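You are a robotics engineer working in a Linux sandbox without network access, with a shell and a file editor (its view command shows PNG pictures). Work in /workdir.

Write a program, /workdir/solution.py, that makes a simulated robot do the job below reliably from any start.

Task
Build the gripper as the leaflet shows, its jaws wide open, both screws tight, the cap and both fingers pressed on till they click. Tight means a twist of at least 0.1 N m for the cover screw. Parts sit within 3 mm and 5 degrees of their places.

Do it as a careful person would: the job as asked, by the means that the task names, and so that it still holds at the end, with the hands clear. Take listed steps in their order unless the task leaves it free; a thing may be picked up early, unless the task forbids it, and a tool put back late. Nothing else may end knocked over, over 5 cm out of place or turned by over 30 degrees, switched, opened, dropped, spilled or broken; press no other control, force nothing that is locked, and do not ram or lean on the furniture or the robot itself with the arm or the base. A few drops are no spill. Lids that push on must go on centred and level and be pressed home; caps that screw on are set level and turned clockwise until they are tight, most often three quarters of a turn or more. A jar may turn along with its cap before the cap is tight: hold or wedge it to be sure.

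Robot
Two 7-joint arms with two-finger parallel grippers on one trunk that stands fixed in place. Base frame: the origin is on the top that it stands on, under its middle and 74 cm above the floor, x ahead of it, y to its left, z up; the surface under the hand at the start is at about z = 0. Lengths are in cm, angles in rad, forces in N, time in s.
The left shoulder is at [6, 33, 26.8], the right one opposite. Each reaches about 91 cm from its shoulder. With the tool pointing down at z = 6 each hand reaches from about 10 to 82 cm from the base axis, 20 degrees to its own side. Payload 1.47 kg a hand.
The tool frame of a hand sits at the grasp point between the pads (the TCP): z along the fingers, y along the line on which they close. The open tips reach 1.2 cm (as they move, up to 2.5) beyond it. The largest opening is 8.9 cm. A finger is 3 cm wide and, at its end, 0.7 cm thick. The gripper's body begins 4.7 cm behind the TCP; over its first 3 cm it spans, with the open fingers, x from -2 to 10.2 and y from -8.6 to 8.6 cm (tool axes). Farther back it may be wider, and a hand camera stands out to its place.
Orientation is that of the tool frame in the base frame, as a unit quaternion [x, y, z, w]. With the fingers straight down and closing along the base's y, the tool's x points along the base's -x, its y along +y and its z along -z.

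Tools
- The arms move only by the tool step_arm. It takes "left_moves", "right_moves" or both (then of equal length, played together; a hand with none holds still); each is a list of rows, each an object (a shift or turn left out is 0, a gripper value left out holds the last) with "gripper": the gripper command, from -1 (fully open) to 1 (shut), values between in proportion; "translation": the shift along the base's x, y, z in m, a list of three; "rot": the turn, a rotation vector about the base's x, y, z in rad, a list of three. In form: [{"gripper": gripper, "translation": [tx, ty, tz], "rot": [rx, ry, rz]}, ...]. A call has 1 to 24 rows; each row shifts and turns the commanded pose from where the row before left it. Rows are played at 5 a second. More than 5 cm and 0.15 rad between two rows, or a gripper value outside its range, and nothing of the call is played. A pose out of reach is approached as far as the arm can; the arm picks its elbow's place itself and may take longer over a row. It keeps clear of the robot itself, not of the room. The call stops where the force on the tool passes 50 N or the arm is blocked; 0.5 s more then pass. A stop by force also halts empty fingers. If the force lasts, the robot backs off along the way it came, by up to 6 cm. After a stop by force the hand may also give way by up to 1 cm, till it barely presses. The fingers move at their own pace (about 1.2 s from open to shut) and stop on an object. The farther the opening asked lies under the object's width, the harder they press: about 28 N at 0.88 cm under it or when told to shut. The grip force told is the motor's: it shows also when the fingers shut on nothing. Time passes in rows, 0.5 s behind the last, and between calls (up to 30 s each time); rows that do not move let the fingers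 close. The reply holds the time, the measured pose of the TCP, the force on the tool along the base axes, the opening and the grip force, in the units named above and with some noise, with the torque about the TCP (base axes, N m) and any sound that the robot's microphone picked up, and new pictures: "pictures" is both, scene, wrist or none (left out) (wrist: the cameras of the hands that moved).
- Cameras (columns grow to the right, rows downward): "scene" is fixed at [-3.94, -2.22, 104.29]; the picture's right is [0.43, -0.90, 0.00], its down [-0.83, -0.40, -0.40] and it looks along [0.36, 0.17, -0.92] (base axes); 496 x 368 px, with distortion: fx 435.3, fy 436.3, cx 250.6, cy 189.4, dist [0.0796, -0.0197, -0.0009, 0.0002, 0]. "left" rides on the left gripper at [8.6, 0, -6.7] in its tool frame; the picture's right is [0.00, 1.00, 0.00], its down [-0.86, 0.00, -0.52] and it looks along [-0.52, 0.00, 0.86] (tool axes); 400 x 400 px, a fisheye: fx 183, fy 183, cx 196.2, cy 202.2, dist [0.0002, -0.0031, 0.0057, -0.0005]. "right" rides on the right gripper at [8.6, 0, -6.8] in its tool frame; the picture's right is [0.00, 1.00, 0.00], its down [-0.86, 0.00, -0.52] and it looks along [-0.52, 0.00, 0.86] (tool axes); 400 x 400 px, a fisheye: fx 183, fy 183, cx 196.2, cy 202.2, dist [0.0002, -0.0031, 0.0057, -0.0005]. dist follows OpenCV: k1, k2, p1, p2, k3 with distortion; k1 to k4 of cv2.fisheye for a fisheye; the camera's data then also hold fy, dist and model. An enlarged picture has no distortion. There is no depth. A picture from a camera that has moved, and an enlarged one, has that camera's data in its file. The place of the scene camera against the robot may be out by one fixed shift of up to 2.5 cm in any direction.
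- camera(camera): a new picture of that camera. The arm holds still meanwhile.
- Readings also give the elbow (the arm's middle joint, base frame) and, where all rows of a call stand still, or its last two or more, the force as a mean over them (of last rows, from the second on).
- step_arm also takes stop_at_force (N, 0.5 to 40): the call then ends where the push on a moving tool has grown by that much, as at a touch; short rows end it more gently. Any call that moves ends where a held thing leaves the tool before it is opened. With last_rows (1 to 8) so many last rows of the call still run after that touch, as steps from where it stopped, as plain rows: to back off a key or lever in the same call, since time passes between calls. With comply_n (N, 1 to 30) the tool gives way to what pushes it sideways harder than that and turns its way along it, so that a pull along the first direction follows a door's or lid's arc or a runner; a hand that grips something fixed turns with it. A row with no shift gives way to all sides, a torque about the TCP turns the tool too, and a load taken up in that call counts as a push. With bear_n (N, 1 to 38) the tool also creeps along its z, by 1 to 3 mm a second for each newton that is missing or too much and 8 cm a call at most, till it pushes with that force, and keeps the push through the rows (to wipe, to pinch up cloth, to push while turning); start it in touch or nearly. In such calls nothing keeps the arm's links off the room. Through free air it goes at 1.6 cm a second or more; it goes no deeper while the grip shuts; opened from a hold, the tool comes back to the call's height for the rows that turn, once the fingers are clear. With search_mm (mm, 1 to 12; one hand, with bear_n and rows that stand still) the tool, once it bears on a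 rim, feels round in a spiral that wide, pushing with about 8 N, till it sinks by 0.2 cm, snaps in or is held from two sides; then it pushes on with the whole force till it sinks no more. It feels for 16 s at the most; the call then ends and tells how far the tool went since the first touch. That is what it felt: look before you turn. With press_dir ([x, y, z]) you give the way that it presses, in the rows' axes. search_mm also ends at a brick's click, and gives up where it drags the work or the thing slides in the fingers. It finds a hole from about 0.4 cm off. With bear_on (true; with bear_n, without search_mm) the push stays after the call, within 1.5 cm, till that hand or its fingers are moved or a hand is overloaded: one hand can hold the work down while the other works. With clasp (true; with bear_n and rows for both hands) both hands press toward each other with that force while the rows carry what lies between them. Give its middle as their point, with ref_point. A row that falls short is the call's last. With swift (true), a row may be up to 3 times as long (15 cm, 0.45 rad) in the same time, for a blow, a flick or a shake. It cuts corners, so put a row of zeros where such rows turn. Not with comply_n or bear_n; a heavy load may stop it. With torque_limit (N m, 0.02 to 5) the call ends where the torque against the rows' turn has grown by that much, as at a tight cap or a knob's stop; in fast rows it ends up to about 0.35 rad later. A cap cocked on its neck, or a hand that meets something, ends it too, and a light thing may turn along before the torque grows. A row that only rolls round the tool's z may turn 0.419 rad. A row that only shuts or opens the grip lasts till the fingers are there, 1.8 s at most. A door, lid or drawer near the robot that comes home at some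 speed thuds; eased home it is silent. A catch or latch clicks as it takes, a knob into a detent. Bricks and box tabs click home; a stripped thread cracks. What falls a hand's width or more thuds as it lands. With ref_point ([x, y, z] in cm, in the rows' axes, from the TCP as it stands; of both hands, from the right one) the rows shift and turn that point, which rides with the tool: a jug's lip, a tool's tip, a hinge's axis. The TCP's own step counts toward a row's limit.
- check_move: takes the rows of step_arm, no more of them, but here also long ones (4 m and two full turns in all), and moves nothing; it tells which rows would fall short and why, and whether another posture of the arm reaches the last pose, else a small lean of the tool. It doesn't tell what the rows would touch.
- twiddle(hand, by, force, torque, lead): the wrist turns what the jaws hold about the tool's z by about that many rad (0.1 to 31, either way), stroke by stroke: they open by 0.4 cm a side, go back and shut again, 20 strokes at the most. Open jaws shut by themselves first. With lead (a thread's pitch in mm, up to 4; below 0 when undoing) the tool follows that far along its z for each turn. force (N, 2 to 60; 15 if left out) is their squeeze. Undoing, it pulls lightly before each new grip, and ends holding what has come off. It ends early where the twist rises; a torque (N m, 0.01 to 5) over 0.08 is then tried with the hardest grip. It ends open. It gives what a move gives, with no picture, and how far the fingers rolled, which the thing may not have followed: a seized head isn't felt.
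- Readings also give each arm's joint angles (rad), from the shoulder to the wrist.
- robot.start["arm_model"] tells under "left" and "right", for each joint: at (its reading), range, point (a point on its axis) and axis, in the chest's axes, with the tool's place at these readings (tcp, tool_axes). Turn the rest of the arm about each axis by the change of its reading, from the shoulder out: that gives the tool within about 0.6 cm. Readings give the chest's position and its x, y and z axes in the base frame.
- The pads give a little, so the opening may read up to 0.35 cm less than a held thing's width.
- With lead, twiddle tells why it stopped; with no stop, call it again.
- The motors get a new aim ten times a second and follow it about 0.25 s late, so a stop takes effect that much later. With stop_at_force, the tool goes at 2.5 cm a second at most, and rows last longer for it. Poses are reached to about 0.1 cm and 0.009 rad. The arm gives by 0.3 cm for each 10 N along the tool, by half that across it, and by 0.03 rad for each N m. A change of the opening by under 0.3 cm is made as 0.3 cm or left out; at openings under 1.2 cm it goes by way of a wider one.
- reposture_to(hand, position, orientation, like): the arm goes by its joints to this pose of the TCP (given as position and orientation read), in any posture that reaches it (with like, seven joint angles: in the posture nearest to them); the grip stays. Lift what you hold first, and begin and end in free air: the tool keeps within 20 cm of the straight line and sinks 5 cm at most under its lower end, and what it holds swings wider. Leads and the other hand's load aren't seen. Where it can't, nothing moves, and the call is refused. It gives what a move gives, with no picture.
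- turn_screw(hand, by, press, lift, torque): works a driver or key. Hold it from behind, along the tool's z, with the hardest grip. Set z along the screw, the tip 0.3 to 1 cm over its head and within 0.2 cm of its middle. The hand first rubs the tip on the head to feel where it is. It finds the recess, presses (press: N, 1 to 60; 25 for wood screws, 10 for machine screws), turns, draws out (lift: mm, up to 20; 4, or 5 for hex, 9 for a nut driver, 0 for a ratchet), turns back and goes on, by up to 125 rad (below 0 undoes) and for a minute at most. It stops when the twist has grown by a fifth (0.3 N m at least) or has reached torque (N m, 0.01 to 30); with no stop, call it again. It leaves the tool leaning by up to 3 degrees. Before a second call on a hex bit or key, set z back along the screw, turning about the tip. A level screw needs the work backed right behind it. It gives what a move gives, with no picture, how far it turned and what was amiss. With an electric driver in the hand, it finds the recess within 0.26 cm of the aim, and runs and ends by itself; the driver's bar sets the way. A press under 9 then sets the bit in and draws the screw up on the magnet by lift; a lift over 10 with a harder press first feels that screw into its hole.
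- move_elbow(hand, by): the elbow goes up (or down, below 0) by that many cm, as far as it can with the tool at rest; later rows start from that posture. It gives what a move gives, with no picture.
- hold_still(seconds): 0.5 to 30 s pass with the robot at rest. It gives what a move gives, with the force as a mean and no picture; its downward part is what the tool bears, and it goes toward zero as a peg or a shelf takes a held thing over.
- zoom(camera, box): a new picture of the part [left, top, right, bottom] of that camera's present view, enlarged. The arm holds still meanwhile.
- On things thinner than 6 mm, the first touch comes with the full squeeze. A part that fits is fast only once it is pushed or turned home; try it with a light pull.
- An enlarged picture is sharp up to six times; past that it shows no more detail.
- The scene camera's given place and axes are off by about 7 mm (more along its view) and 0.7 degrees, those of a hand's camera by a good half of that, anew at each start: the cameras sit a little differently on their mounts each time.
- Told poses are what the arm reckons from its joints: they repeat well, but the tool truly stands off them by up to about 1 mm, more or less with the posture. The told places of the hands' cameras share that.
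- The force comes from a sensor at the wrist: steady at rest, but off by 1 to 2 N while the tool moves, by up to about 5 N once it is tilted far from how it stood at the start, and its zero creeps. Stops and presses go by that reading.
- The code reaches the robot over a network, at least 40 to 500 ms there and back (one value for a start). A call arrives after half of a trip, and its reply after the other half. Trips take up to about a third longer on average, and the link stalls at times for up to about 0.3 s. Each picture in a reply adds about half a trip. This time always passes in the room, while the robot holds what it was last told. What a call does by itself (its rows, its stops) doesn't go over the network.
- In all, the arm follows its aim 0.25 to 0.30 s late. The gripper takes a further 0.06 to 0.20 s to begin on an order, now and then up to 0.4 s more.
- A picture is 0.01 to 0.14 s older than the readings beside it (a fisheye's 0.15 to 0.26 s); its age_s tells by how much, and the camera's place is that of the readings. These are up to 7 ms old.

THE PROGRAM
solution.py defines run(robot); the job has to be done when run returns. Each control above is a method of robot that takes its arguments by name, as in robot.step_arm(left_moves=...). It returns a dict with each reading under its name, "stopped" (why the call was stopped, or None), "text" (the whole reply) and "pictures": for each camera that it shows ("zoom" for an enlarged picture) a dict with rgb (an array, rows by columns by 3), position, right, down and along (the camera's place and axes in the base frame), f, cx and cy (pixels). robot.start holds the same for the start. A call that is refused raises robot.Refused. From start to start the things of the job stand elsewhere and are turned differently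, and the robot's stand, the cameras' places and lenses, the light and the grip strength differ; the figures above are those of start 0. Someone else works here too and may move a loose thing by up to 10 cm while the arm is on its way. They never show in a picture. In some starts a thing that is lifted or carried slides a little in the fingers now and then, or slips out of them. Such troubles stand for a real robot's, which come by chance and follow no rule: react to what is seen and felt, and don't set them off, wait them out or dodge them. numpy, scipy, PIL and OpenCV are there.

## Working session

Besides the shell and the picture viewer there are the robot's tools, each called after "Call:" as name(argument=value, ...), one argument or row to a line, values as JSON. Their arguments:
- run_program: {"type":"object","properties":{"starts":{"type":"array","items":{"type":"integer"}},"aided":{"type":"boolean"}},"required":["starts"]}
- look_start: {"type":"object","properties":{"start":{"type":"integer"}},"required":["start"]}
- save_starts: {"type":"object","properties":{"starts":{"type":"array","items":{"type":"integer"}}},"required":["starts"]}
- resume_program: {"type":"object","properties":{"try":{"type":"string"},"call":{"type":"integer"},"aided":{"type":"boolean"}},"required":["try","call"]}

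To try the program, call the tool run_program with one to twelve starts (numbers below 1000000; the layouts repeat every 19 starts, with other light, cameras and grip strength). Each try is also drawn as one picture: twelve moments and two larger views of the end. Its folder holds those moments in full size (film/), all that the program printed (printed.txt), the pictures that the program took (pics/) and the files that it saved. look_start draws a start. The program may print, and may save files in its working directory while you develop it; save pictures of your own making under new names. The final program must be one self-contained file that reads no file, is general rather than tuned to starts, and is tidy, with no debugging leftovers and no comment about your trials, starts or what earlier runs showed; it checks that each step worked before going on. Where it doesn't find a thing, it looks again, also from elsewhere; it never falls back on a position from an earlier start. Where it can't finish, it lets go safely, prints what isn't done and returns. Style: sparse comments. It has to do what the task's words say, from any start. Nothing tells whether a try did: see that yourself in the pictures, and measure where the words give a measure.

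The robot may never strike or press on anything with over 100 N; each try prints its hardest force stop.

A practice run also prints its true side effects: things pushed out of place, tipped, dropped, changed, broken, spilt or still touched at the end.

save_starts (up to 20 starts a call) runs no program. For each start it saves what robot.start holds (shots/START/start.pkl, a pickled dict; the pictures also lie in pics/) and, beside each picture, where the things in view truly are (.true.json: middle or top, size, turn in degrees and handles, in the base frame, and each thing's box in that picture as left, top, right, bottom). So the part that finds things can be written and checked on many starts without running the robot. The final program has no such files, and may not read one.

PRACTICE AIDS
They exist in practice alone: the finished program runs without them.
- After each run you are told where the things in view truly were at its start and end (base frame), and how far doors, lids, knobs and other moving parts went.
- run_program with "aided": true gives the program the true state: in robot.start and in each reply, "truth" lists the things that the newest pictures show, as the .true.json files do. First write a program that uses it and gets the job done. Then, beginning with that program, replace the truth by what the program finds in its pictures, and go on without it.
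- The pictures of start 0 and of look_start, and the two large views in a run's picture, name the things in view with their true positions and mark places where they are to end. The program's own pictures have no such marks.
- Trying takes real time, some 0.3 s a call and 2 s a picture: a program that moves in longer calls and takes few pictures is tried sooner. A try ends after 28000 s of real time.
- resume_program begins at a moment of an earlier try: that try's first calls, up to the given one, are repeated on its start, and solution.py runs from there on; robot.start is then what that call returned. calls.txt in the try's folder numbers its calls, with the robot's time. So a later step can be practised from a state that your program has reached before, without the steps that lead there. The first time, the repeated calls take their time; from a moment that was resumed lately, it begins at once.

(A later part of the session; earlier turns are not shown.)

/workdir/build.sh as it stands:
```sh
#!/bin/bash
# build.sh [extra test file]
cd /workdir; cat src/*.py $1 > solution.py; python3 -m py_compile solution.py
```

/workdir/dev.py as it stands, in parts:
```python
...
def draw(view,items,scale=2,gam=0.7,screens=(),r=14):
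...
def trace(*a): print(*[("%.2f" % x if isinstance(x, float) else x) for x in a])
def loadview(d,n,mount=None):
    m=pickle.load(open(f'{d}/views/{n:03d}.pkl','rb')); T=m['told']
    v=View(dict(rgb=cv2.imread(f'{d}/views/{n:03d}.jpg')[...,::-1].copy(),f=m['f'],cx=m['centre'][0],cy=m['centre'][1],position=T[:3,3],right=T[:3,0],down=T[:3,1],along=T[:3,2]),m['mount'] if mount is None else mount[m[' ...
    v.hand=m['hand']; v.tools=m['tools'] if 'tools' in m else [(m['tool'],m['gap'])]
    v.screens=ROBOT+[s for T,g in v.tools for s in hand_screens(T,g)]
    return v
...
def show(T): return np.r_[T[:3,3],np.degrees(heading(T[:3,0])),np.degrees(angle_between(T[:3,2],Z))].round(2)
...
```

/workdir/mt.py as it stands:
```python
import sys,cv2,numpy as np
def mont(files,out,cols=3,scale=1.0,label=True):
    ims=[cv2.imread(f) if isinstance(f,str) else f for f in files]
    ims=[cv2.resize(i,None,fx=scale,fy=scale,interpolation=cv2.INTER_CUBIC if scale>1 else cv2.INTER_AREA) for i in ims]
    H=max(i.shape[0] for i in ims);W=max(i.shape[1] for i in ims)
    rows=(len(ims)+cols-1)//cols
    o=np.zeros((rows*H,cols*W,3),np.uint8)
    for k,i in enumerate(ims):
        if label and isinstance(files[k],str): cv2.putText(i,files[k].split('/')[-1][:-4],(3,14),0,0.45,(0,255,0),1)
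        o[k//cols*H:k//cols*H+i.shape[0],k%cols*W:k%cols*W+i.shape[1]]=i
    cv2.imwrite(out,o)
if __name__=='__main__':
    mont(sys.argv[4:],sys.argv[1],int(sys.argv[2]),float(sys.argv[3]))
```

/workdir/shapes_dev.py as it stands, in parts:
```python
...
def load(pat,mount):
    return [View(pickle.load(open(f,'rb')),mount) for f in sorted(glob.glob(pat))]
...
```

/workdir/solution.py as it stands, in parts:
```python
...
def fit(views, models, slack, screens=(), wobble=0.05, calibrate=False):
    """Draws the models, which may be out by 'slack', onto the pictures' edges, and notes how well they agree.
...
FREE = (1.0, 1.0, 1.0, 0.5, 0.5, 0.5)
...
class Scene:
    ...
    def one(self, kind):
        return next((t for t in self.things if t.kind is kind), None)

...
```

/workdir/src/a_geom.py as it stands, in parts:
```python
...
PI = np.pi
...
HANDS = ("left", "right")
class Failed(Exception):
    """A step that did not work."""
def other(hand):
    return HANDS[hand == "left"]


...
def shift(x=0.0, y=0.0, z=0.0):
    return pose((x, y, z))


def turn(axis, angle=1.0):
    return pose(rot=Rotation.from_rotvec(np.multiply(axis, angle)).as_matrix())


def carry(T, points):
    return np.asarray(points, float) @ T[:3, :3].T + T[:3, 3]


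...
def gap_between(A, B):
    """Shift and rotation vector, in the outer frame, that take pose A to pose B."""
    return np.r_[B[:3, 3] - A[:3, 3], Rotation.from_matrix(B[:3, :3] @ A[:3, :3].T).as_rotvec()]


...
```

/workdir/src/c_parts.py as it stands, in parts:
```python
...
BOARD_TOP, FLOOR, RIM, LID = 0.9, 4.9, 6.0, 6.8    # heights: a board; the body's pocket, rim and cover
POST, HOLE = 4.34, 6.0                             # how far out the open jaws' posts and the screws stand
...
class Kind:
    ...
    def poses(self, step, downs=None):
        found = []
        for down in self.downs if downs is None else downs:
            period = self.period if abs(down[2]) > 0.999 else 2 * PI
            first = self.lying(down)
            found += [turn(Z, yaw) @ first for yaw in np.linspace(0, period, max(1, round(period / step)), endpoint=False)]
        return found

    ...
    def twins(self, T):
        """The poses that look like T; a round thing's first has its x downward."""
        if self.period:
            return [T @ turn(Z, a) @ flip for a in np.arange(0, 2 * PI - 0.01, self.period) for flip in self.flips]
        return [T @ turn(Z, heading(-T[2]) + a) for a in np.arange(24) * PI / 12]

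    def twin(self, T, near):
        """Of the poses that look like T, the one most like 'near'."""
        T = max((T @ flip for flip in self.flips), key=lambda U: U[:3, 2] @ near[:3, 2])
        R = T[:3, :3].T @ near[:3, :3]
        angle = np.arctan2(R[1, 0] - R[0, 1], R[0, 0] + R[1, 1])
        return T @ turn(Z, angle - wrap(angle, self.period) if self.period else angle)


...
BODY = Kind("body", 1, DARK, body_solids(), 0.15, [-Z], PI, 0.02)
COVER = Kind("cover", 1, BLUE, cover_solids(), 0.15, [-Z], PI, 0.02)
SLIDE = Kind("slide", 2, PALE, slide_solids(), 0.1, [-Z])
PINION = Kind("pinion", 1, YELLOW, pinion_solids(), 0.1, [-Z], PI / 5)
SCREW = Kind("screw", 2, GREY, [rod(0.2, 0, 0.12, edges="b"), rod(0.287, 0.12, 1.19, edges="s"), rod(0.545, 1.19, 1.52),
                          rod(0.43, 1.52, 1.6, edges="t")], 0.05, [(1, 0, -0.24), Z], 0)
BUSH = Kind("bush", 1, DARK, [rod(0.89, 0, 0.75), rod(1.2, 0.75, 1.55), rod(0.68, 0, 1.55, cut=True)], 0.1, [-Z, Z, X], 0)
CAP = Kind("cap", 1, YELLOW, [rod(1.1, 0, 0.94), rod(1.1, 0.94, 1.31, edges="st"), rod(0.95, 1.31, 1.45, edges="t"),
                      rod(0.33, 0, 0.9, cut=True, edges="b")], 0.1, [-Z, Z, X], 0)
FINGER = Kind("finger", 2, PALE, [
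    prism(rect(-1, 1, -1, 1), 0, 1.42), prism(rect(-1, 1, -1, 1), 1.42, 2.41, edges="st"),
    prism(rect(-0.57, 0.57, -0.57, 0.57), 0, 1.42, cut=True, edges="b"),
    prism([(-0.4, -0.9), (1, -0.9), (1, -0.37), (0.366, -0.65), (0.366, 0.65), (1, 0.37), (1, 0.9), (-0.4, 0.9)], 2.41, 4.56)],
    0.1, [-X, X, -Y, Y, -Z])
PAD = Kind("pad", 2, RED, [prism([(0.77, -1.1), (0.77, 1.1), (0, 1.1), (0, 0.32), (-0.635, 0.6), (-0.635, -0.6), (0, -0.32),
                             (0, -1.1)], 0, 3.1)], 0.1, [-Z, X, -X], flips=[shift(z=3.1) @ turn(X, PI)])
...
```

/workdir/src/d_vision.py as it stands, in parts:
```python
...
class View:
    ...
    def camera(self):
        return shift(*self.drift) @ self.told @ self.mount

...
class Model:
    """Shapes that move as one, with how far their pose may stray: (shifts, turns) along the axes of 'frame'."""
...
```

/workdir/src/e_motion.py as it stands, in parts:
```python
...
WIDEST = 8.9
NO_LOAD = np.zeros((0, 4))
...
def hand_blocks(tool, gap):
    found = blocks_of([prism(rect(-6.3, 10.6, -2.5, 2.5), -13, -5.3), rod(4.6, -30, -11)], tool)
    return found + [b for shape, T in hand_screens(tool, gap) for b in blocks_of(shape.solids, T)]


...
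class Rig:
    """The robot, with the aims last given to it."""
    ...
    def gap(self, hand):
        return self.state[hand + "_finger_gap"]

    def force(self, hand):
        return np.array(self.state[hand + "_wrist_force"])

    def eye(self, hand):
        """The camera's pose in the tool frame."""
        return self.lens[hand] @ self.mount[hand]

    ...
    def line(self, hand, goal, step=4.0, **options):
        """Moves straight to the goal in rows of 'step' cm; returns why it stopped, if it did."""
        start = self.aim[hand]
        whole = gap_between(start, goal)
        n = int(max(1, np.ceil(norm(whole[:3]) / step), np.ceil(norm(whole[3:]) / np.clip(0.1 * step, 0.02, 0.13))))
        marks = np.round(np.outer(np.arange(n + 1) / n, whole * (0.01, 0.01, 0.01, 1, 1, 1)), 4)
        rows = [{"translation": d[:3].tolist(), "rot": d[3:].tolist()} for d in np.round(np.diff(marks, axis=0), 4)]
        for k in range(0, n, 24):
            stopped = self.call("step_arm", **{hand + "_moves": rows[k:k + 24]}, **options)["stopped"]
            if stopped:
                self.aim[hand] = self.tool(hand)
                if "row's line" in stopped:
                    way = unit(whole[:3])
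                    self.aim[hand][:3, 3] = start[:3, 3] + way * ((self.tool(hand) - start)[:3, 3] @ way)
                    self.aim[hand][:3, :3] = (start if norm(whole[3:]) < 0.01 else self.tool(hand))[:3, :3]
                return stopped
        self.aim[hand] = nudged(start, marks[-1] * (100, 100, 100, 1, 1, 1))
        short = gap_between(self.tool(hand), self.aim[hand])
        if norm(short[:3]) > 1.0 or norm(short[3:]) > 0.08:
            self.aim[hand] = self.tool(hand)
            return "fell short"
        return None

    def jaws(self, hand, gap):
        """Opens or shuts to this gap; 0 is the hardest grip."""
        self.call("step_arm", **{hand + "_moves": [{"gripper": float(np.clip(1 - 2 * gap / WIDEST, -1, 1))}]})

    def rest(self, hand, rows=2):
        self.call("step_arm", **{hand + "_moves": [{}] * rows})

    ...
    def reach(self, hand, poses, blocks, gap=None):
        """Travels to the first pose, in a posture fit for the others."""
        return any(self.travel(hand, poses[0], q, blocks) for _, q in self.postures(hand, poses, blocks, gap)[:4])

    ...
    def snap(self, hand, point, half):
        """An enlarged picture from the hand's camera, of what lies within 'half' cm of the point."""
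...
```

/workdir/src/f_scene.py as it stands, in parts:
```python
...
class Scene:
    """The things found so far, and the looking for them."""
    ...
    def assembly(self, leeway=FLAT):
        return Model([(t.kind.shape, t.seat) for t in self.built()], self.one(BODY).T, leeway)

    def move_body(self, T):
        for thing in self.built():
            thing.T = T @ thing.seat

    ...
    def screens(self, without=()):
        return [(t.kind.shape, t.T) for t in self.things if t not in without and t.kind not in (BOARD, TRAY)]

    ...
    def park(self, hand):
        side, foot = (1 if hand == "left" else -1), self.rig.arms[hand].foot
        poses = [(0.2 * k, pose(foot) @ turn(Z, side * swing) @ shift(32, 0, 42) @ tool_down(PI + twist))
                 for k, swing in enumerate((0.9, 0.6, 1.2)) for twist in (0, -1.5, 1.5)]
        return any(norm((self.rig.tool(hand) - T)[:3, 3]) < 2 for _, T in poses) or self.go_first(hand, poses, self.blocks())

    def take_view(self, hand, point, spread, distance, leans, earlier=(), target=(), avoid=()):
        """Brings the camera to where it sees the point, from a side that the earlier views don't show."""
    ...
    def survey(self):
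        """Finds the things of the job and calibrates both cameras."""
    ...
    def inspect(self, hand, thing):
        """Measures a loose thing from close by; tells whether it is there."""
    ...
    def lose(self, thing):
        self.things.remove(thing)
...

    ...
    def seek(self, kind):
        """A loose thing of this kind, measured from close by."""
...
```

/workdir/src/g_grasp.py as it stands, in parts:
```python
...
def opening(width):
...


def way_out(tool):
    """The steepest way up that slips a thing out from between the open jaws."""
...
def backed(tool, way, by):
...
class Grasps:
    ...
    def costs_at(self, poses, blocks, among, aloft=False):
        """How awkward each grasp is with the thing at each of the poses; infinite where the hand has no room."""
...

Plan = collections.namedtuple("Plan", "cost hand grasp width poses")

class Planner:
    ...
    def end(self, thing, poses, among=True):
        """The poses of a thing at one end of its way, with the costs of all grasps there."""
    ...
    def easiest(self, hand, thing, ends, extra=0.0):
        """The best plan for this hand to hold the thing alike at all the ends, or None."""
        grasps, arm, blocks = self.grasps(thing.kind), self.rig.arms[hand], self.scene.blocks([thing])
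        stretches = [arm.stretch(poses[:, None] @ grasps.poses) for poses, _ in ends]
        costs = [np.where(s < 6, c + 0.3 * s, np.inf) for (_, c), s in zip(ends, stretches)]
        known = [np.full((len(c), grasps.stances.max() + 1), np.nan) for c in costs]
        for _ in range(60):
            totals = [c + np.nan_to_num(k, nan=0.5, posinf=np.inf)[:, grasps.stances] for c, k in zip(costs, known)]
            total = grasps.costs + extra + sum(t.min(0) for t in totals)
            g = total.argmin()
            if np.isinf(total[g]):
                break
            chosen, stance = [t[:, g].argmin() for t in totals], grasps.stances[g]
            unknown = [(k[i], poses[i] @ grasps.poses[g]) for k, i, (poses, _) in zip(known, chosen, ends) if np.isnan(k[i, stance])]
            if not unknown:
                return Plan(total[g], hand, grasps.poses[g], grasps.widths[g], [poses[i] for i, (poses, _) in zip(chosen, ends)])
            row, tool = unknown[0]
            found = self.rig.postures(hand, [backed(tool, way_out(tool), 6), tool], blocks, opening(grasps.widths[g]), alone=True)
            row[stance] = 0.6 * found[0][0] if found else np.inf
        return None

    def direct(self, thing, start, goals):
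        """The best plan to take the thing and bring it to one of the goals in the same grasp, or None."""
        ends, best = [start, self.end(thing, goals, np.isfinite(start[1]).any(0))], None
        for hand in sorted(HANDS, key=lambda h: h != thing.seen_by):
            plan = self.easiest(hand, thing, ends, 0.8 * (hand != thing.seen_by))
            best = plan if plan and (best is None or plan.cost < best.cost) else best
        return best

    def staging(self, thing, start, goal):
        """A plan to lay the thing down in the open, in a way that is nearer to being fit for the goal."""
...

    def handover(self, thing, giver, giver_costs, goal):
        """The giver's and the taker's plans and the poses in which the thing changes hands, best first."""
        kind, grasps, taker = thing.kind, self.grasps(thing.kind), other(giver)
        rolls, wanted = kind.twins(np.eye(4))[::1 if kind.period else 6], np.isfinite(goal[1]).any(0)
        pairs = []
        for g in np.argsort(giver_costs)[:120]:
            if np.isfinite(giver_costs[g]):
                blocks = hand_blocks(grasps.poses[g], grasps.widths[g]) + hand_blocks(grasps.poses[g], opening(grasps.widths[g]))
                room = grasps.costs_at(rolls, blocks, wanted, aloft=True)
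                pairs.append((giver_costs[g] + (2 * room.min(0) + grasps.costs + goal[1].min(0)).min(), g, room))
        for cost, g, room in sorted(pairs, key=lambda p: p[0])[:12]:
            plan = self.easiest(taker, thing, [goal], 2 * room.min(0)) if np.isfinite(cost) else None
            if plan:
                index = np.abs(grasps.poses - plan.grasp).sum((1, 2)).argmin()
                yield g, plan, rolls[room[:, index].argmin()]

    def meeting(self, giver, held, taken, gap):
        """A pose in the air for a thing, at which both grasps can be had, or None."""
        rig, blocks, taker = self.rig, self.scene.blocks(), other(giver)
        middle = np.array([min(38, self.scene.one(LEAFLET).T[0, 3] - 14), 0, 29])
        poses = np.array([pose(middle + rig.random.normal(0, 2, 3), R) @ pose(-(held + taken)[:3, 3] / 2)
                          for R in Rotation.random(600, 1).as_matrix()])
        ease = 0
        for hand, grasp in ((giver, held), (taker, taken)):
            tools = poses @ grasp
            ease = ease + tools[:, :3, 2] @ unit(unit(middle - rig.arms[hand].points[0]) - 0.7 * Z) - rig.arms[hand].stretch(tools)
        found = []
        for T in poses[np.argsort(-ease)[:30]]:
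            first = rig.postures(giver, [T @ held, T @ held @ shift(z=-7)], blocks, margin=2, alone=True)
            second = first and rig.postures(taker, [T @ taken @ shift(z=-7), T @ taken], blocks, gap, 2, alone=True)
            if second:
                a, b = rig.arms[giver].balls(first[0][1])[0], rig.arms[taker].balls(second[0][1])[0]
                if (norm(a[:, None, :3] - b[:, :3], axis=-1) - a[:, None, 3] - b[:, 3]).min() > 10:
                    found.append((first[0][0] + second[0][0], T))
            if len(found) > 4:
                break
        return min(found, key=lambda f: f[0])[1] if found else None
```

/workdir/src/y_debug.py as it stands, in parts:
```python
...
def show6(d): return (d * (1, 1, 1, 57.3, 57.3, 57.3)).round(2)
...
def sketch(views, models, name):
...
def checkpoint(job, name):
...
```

```bash
cd /workdir && cat > src/h_handle.py <<'E'

# ---------------------------------------------------------------- taking and putting down

HELD = (0.3, 0.1, 0.3, 0.03, 0.15, 0.03)       # how far a thing may stray in the jaws, along the tool's axes
SEEN = (0.15, 0.15, 0.04, 0.005, 0.005, 0.03)  # how far a thing just measured may seem to have moved


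class Hold:
    """A thing in a hand; 'T' is its pose in the tool frame."""

    def __init__(self, thing, T, width):
        self.thing, self.T, self.width = thing, T, width


class Hands:
    def __init__(self, rig, scene):
        self.rig, self.scene, self.planner, self.holds = rig, scene, Planner(rig, scene), {}

    def where(self, hand):
        return self.rig.tool(hand) @ self.holds[hand].T

    def tool_for(self, hand, T):
        return T @ inv(self.holds[hand].T)

    def check(self, hand):
        """Raises if the thing has left the jaws."""
        hold = self.holds[hand]
        if self.rig.gap(hand) < min(hold.width - 0.45, hold.width / 2):
            hold.thing.T = self.where(hand)
            self.forget(hand)
            self.scene.lost.append((hold.thing.kind, hold.thing.middle))
            raise Failed(f"the {hold.thing.kind.name} left the jaws")

    def forget(self, hand):
        self.rig.load[hand] = NO_LOAD
        return self.holds.pop(hand).thing

    def move(self, hand, goal, step=4.0, **options):
        """A straight move that must not be cut short, unless by a touch that was asked for."""
        stopped = self.rig.line(hand, goal, step, **options)
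        if hand in self.holds:
            if stopped:
                self.rig.rest(hand, 4)
            self.check(hand)
        if stopped and not ("stop_at_force" in options and stopped != "fell short"):
            raise Failed(stopped)
        return stopped

    def go(self, hand, poses, blocks):
        arrived = self.rig.reach(hand, poses, blocks)
        if hand in self.holds:
            if not arrived:
                self.rig.rest(hand, 4)
            self.check(hand)
        if not arrived:
            raise Failed("no clear way")

    def close_on(self, hand, thing, T, width):
        rig, shape = self.rig, thing.kind.shape
        rig.jaws(hand, 0)
        rig.rest(hand)
        trace("closed", hand, thing.kind.name, "gap", rig.gap(hand), "width", width, rig.force(hand))
        if not width - 0.42 < rig.gap(hand) < width + 0.25:
            rig.jaws(hand, max(opening(width), rig.gap(hand) + 0.8))
            return False
        self.holds[hand] = Hold(thing, inv(rig.tool(hand)) @ T, width)
        points = shape.points[::max(1, len(shape.points) // 50)]
        rig.load[hand] = np.c_[carry(self.holds[hand].T, points), np.full(len(points), 0.1)]
        return True

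    def pick(self, thing, plan):
        rig, scene, hand, shape = self.rig, self.scene, plan.hand, thing.kind.shape
        thing.T, thing.seen_by = plan.poses[0], None
        tool = thing.T @ plan.grasp
        way = way_out(tool)
        trace("pick", hand, thing.kind.name, "cost", plan.cost, "grasp", show(plan.grasp), "tool", show(tool))
        scene.park(other(hand))
        rig.jaws(hand, opening(plan.width))
        self.go(hand, [backed(tool, way, 6), tool], scene.blocks())
        model = Model(shape, thing.T, SEEN)
        views = fit([rig.snap(hand, thing.middle, min(shape.radius + 1.5, 9))], [model], 0.3, scene.screens([thing]), 0.01)
        trace("last look", show6(gap_between(thing.T, model.T)), model.share, model.length)
        sketch(views, [model], "last")
        if model.share < 0.5 and model.length > 2:
            raise Failed(f"the {thing.kind.name} has moved")
        tool = model.T @ plan.grasp
        self.move(hand, backed(tool, way, 2.2), 1.0)
        self.move(hand, tool, 0.2, stop_at_force=5)
        trace("down", show6(gap_between(tool, rig.tool(hand))), rig.force(hand))
        if norm((rig.tool(hand) - tool)[:3, 3]) > 0.3 or not self.close_on(hand, thing, model.T, plan.width):
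            self.move(hand, backed(tool, way, 6), 1.0)
            raise Failed(f"no grip on the {thing.kind.name}")
        scene.things.remove(thing)
        self.move(hand, backed(tool, Z, 0.6), 0.3)
        self.move(hand, backed(tool, Z, 6), 1.5)

    def let_go(self, hand, rise=5.0):
        """Opens the jaws and draws them up; the thing is loose again."""
        width, T = self.holds[hand].width, self.where(hand)
        thing = self.forget(hand)
        thing.T, tool = T, self.rig.aim[hand]
        self.scene.things.append(thing)
        self.rig.jaws(hand, opening(width))
        self.move(hand, backed(tool, way_out(tool), 1.0), 0.35)
        self.move(hand, backed(tool, way_out(tool), rise), 1.5)
        return thing

    def measure_held(self, hand):
        """Corrects the pose of the held thing from the hand's own camera."""
        hold, tool = self.holds[hand], self.rig.tool(hand)
        shape = hold.thing.kind.shape
        view = self.rig.snap(hand, carry(self.where(hand), shape.middle), min(shape.radius + 1.2, 9))
        model = Model(shape, self.where(hand), HELD, tool)
        fit([view], [model], 0.3, wobble=0.01)
        trace("held", show6(gap_between(hold.T, inv(tool) @ model.T)), model.share, model.length)
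        sketch([view], [model], "held")
        if model.share > 0.5:
            hold.T = inv(tool) @ model.T

    def put(self, hand, goal):
        """Sets the held thing down at the goal."""
        tool = self.tool_for(hand, goal)
        self.go(hand, [backed(tool, Z, 6), tool], self.scene.blocks())
        self.measure_held(hand)
        tool = self.tool_for(hand, goal)
        self.move(hand, backed(tool, Z, 1.5), 1.0)
        self.move(hand, tool, 0.12, stop_at_force=3)
        return self.let_go(hand)

    def hand_over(self, giver, plan, roll):
        """Passes the held thing to the other hand, which takes it as planned. Tells whether the arms could meet."""
        rig, scene, taker, thing = self.rig, self.scene, plan.hand, self.holds[giver].thing
        taken = roll @ plan.grasp
        T = self.planner.meeting(giver, inv(self.holds[giver].T), taken, opening(plan.width))
        if T is None:
            return False
        tool = self.tool_for(giver, T)
        scene.park(taker)
        self.go(giver, [tool, tool @ shift(z=-7)], scene.blocks())
        self.measure_held(giver)
        rig.jaws(taker, WIDEST)
        T, views = self.where(giver) @ roll, []
        tool, blocks = T @ plan.grasp, scene.blocks() + hand_blocks(rig.tool(giver), rig.gap(giver))
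        self.go(taker, [tool @ shift(z=-8), tool], blocks)
        for nudge in (shift(-2, 4, -6), shift(-2, -4, -6), shift(0, 0, -4.5)):
            self.move(taker, tool @ nudge, 1.5)
            views.append(rig.snap(taker, carry(T, thing.kind.shape.middle), min(thing.kind.shape.radius + 1.5, 9)))
        model = Model(thing.kind.shape, T, (0.5, 0.5, 0.5, 0.1, 0.1, 0.1))
        for slack in (0.5, 0.15):
            fit(views, [model], slack, wobble=0.03)
        trace("handover", show6(gap_between(T, model.T)), model.share, model.length)
        sketch(views, [model], "handover")
        self.check(giver)
        if model.share < 0.5:
            raise Failed(f"the {thing.kind.name} is not seen in the other hand")
        tool = model.T @ plan.grasp
        rig.jaws(taker, opening(plan.width))
        self.move(taker, tool @ shift(z=-4), 1.0)
        self.move(taker, tool, 0.2, stop_at_force=4)
        if norm((rig.tool(taker) - tool)[:3, 3]) > 0.3 or not self.close_on(taker, thing, model.T, plan.width):
            self.move(taker, tool @ shift(z=-8), 1.0)
            raise Failed(f"the other hand got no grip on the {thing.kind.name}")
        rig.jaws(giver, opening(self.holds[giver].width) + 0.5)
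        self.forget(giver)
        self.move(giver, rig.aim[giver] @ shift(z=-7), 1.0)
        self.check(taker)
        scene.park(giver)
        return True

    def take(self, thing, goals, among=True):
        """Gets the thing into a hand that can bring it to one of the goals; gives that hand and that goal."""
        planner, scene = self.planner, self.scene
        for _ in range(2):
            start = planner.end(thing, thing.kind.twins(thing.T))
            plan, passed = planner.direct(thing, start, goals, among), None
            if plan is None:
                goal = planner.end(thing, goals, among)
                plan, passed = planner.relay(thing, start, goal) or (planner.staging(thing, start, goal), "down")
            if plan is None:
                raise Failed(f"no way to take the {thing.kind.name}")
            if plan.hand == thing.seen_by:
                break
            if not scene.inspect(plan.hand, thing):
                scene.lose(thing)
                raise Failed(f"the {thing.kind.name} has moved")
        self.pick(thing, plan)
        if passed == "down":
            self.put(plan.hand, plan.poses[1])
            raise Failed(f"the {thing.kind.name} had to be laid down first")
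        if passed:
            if not self.hand_over(plan.hand, *passed):
                raise Failed("the hands cannot meet")
            plan = passed[0]
        return plan.hand, plan.poses[-1]
E
python3 - <<'E'
p='/workdir/src/g_grasp.py'; s=open(p).read()
s=s.replace('''    def direct(self, thing, start, goals):''','''    def direct(self, thing, start, goals, among=True):''')
s=s.replace("self.end(thing, goals, np.isfinite(start[1]).any(0))","self.end(thing, goals, among & np.isfinite(start[1]).any(0))")
old=s[s.index("    def handover("):s.index("    def meeting")]
new='''    def beside(self, thing, held, width, goal):
        """The thing's turns about itself, and for each the costs of the grasps next to a hand that holds it so."""
        rolls = thing.kind.twins(np.eye(4))[::1 if thing.kind.period else 6]
        blocks = hand_blocks(held, width) + hand_blocks(held, opening(width))
        return rolls, 2 * self.grasps(thing.kind).costs_at(rolls, blocks, np.isfinite(goal[1]).any(0), aloft=True)

    def receive(self, hand, thing, rolls, costs, goal):
        """The plan for this hand to take the thing over and bring it to the goal, and the turn it refers to; or None."""
        plan = self.easiest(hand, thing, [goal], costs.min(0))
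        return plan and (plan, rolls[costs[:, plan.index].argmin()])

    def relay(self, thing, start, goal):
        """Plans for one hand to take the thing and for the other to take it over, or None."""
        grasps, best = self.grasps(thing.kind), None
        first = grasps.costs + start[1].min(0)
        pairs = [(g, *self.beside(thing, grasps.poses[g], grasps.widths[g], goal)) for g in np.argsort(first)[:150] if np.isfinite(first[g])]
        totals = np.array([first[g] + (costs.min(0) + grasps.costs + goal[1].min(0)).min() for g, _, costs in pairs])
        for i, hand in itertools.product(np.argsort(totals)[:10], HANDS):
            if np.isfinite(totals[i]) and (best is None or totals[i] < best[0] - 1.2):
                g, rolls, costs = pairs[i]
                plan = self.easiest(hand, thing, [start], np.where(np.arange(len(first)) == g, 0.8 * (hand != thing.seen_by), np.inf))
                passed = plan and self.receive(other(hand), thing, rolls, costs, goal)
                if passed and (best is None or plan.cost + passed[0].cost < best[0]):
                    best = plan.cost + passed[0].cost, plan, passed
        return best and best[1:]

'''
s=s.replace(old,new)
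s=s.replace('"cost hand grasp width poses")','"cost hand index grasp width poses")').replace("return Plan(total[g], hand, grasps.poses[g]","return Plan(total[g], hand, g, grasps.poses[g]")
open(p,'w').write(s)
E
cat > src/i_job.py <<'E'

# ---------------------------------------------------------------- the job

# A step: the part, what it goes on, its places there, how high above them it starts to go in, and the push to stop at.
Step = collections.namedtuple("Step", "kind host seats entry force")
HALF_TURNS = (np.eye(4), turn(Z, PI))
STEPS = [
    Step(SLIDE, BODY, [R @ shift(-POST, 0, FLOOR) for R in HALF_TURNS], 1.1, 4),
    Step(PINION, BODY, [shift(z=FLOOR)], 3.9, 4),
    Step(COVER, BODY, [shift(z=RIM)], 2.3, 5),
    Step(SCREW, BODY, [R @ shift(HOLE, 0, LID - 1.19) for R in HALF_TURNS], 1.19, 3),
    Step(BUSH, BODY, [shift(z=LID - 0.75)], 1.45, 5),
    Step(CAP, BODY, [shift(z=7.86)], 0.94, 6),
    Step(FINGER, SLIDE, [shift(z=1.98)], 1.42, 6),
    Step(PAD, FINGER, [shift(1.03, 0, 2.41)], 2.15, 4),
]


class Job:
    def __init__(self, robot):
        self.rig = Rig(robot)
        self.scene = Scene(self.rig)
        self.hands = Hands(self.rig, self.scene)

    def open_seats(self, step):
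        """The places of this step that are still empty, as (host, seat)."""
        built = self.scene.built()
        taken = [t.middle for t in built if t.kind is step.kind]
        return [(host, seat) for host in built if host.kind is step.host for seat in step.seats
                if all(norm(carry(host.T @ seat, step.kind.shape.middle) - p) > 2 for p in taken)]

    def compare(self, hand, host, point, half, slack, watched):
        """Measures the held part and what it goes on in the same pictures."""
        rig, scene, hold = self.rig, self.scene, self.hands.holds[hand]
        views = [rig.snap(h, point, half) for h in (hand, other(hand))[:1 + watched]]
        tool, wobble = rig.tool(hand), (0.01, 0.25)[:1 + watched]
        held, whole = Model(hold.thing.kind.shape, self.hands.where(hand), HELD, tool), scene.assembly()
        views = fit(views, [held, whole], slack, wobble=wobble)
        views = fit(views, [held, whole], 0.08, wobble=wobble)
        trace("compare", "held", show6(gap_between(hold.T, inv(tool) @ held.T)), held.share, held.length, "body", show6(gap_between(whole.prior, whole.T)), whole.share, "drift", views[-1].drift)
        self.hands.check(hand)
        sketch(views, [held, whole], "compare")
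        if whole.share < 0.5:
            raise Failed("the body is not where it was")
        scene.move_body(whole.T)
        if host.kind is not BODY:
            base = Model(host.kind.shape, host.T, (0.1, 0.1, 0.05, 0.02, 0.02, 0.05))
            views = fit(views, [held, base], 0.08, scene.screens([host]), wobble)
            trace("  host", show6(gap_between(host.T, base.T)), base.share, base.length)
            if base.share > 0.5:
                host.T = base.T
        if held.share < 0.45:
            raise Failed(f"the {hold.thing.kind.name} has shifted in the jaws")
        hold.T = inv(tool) @ held.T
        return views

    def insert(self, hand, step, host, seat):
        rig, scene, hands, kind = self.rig, self.scene, self.hands, step.kind

        def tool_at(height):
            goal = host.T @ shift(z=height) @ seat
            return hands.tool_for(hand, goal if kind.period else kind.twin(goal, hands.where(hand)))

        def mouth():
            return carry(host.T, np.r_[seat[:2, 3], step.seats[0][2, 3] + step.entry])

        near = max(3.0, kind.shape.radius + 1.5)
        first = hands.tool_for(hand, host.T @ seat)
        hands.go(hand, [backed(first, Z, step.entry + 4), first], scene.blocks())
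        hands.measure_held(hand)
        views = self.compare(hand, host, (mouth() + scene.one(BODY).T[:3, 3] + 6 * Z) / 2, 9, 0.5, False)
        hands.move(hand, tool_at(step.entry + 1.0), 0.8)
        watched = scene.take_view(other(hand), mouth() + 0.7 * Z, 0.45, 23, (1.1, 0.95, 0.8), views,
                                  avoid=hand_blocks(tool_at(0), rig.gap(hand) + 1) + hand_blocks(tool_at(6), rig.gap(hand)))
        self.compare(hand, host, mouth(), max(near, 6.5), 0.4, watched)
        for attempt in range(4):
            hands.move(hand, tool_at(step.entry + 0.35), 0.2)
            self.compare(hand, host, mouth(), near, 0.3, watched)
            trace("  error", show6(gap_between(rig.tool(hand), tool_at(step.entry + 0.35))), "aim", show6(gap_between(rig.tool(hand), rig.aim[hand])))
            hands.move(hand, tool_at(step.entry + 0.12), 0.1)
            trace("  error", show6(gap_between(rig.tool(hand), tool_at(step.entry + 0.12))), rig.force(hand))
            hands.move(hand, tool_at(0), 0.1, stop_at_force=step.force)
            left = (rig.tool(hand) - tool_at(0))[2, 3]
            trace("  descent", "left", left, show6(gap_between(rig.tool(hand), tool_at(0))), rig.force(hand))
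            sketch([rig.snap(h, mouth(), near) for h in HANDS], [Model(kind.shape, hands.where(hand), FREE), scene.assembly()], "down")
            if left < step.entry - 0.5 and (left < 0.15 or kind in (SCREW, CAP, FINGER)):
                return self.verify(hand, hands.let_go(hand), host, seat, watched)
            hands.move(hand, backed(rig.aim[hand], Z, step.entry + 0.8 - left), 0.3)
        raise Failed(f"the {kind.name} does not go in")

    def verify(self, hand, thing, host, seat, watched):
        rig, scene, shape = self.rig, self.scene, thing.kind.shape
        views = [rig.snap(h, thing.middle, max(4.5, shape.radius + 1.5)) for h in (hand, other(hand))[:1 + watched]]
        part, whole = Model(shape, thing.T, (0.3, 0.3, 0.3, 0.1, 0.1, 0.1)), scene.assembly()
        for slack in (0.4, 0.1):
            views = fit(views, [part, whole], slack, wobble=(0.01, 0.25)[:1 + watched])
        sketch(views, [part, whole], "verify")
        scene.move_body(whole.T)
        wanted = host.seat @ seat
        found = thing.kind.twin(inv(whole.T) @ part.T, wanted)
        trace("verify", thing.kind.name, show6(gap_between(wanted, found)), part.share, whole.share, "body", show(whole.T))
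        thing.T, thing.seat = part.T, found
        scene.park(other(hand))

    def build_in(self, step):
        thing, seats = self.scene.seek(step.kind), self.open_seats(step)
        hand, goal = self.hands.take(thing, [T for host, seat in seats for T in step.kind.twins(host.T @ seat)])
        middle = step.kind.shape.middle
        host = min(seats, key=lambda s: norm(carry(s[0].T @ s[1], middle) - carry(goal, middle)))[0]
        self.insert(hand, step, host, inv(host.T) @ goal)

    def work(self, steps):
        for step in steps:
            while self.open_seats(step):
                checkpoint(self, "%s%d" % (step.kind.name, len(self.open_seats(step))))
                self.build_in(step)
E
cat > x3.py <<'E'
def run(robot):
    job = Job(robot)
    job.scene.survey()
    try:
        job.work(STEPS[:3])
        checkpoint(job, "end")
    except Failed as e:
        trace("FAILED", e); print(e)
E
cat > fits.py <<'E'
# fits.py rundir [name|-] [first view] [last view] : overlays of saved fits
from dev import *
import sys
d=sys.argv[1]; name=sys.argv[2] if len(sys.argv)>2 else '-'; lo=int(sys.argv[3]) if len(sys.argv)>3 else 0; hi=int(sys.argv[4]) if len(sys.argv)>4 else 9999
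K={k.name:k for k in list(globals().values()) if isinstance(k,Kind)}
f=open(d+'/fits.pkl','rb'); ims=[]
sc=float(os.environ.get('S',1.25))
while True:
    try: r=pickle.load(f)
    except EOFError: break
    if name!='-' and r['name'] not in name.split(','): continue
    for n,drift in r['views']:
        if lo<=n<=hi:
            v=loadview(d,n); v.drift=drift
            im=draw(v,[] if os.environ.get('RAW') else [(K[k].shape,T) for m in r['models'] for k,T in m],sc,r=int(os.environ.get('R',11)))
            cv2.putText(im,'%d %s %s'%(n,r['name'],v.hand),(3,16),0,0.55,(0,255,255),1,cv2.LINE_AA); ims.append(im)
print(len(ims))
mont(ims[:int(os.environ.get('N',12))],'v/a.png',int(os.environ.get('C',4)),1)
E
./build.sh x3.py && echo ok
```

```text
ok
```

Call:
run_program(
  starts=[0],
)

```text
start 0: the program ran to its end; ended at 358 s after 220 calls; force stops 0; side effects: none; picture: runs/013_start0/film.png
truly, at the start (base frame, cm): gripper body middle [32.1, 8.5, 4.4], turned -102.0 degrees; toothed slide middle [29.8, 42.0, 2.6], turned -90.0 degrees; red finger pad middle [44.1, 18.5, 1.6], turned -158.0 degrees; toothed slide middle [21.5, 38.0, 2.2], turned -11.0 degrees; red finger pad middle [63.6, 38.5, 1.6], turned 138.0 degrees; brass pinion middle [14.6, -6.0, 1.3], turned -56.0 degrees; blue slotted cover middle [35.3, -13.5, 1.3], turned -90.0 degrees; flanged bush middle [34.9, -33.5, 0.8], turned 73.0 degrees; gripper finger middle [30.0, 22.2, 1.1], turned -112.0 degrees; gripper finger middle [41.9, 31.9, 1.9], turned -12.0 degrees; yellow shaft cap middle [22.3, 2.4, 0.7], turned 144.0 degrees; cover screw middle [41.4, 5.0, 0.4], turned 129.0 degrees; cover screw middle [22.6, 6.4, 0.4], turned -37.0 degrees; gripper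 leaflet middle [62.3, 7.4, 13.3], turned -90.0 degrees; cross screwdriver middle [44.3, -16.5, 2.4], turned -90.0 degrees; jaw board middle [36.8, 36.5, 0.5], turned -90.0 degrees
truly, at the end (base frame, cm): gripper body middle [32.1, 8.5, 4.4], turned -102.0 degrees; toothed slide middle [31.7, 6.7, 6.7], turned 78.0 degrees; red finger pad middle [44.1, 18.5, 1.6], turned -158.0 degrees; toothed slide middle [32.5, 10.2, 6.7], turned -103.0 degrees; red finger pad middle [63.6, 38.5, 1.6], turned 138.0 degrees; brass pinion middle [32.1, 8.5, 6.3], turned 6.0 degrees; blue slotted cover middle [35.9, -7.5, 1.3], turned -93.0 degrees; gripper finger middle [30.0, 22.2, 1.1], turned -112.0 degrees; gripper finger middle [41.9, 31.9, 1.9], turned -12.0 degrees; yellow shaft cap middle [22.3, 2.4, 0.7], turned 144.0 degrees; cover screw middle [41.4, 5.0, 0.4], turned 129.0 degrees; cover screw middle [22.6, 6.4, 0.4], turned -37.0 degrees; cover board middle [36.8, -16.5, 0.9], turned -90.0 degrees; cross screwdriver middle [44.3, -16.5, 2.4], turned -90.0 degrees; gripper leaflet middle [62.3, 7.4, 13.3], turned -90.0 degrees; jaw board middle [36.8, 36.5, 0.5], turned -90.0 degrees
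the cover left the jaws
```

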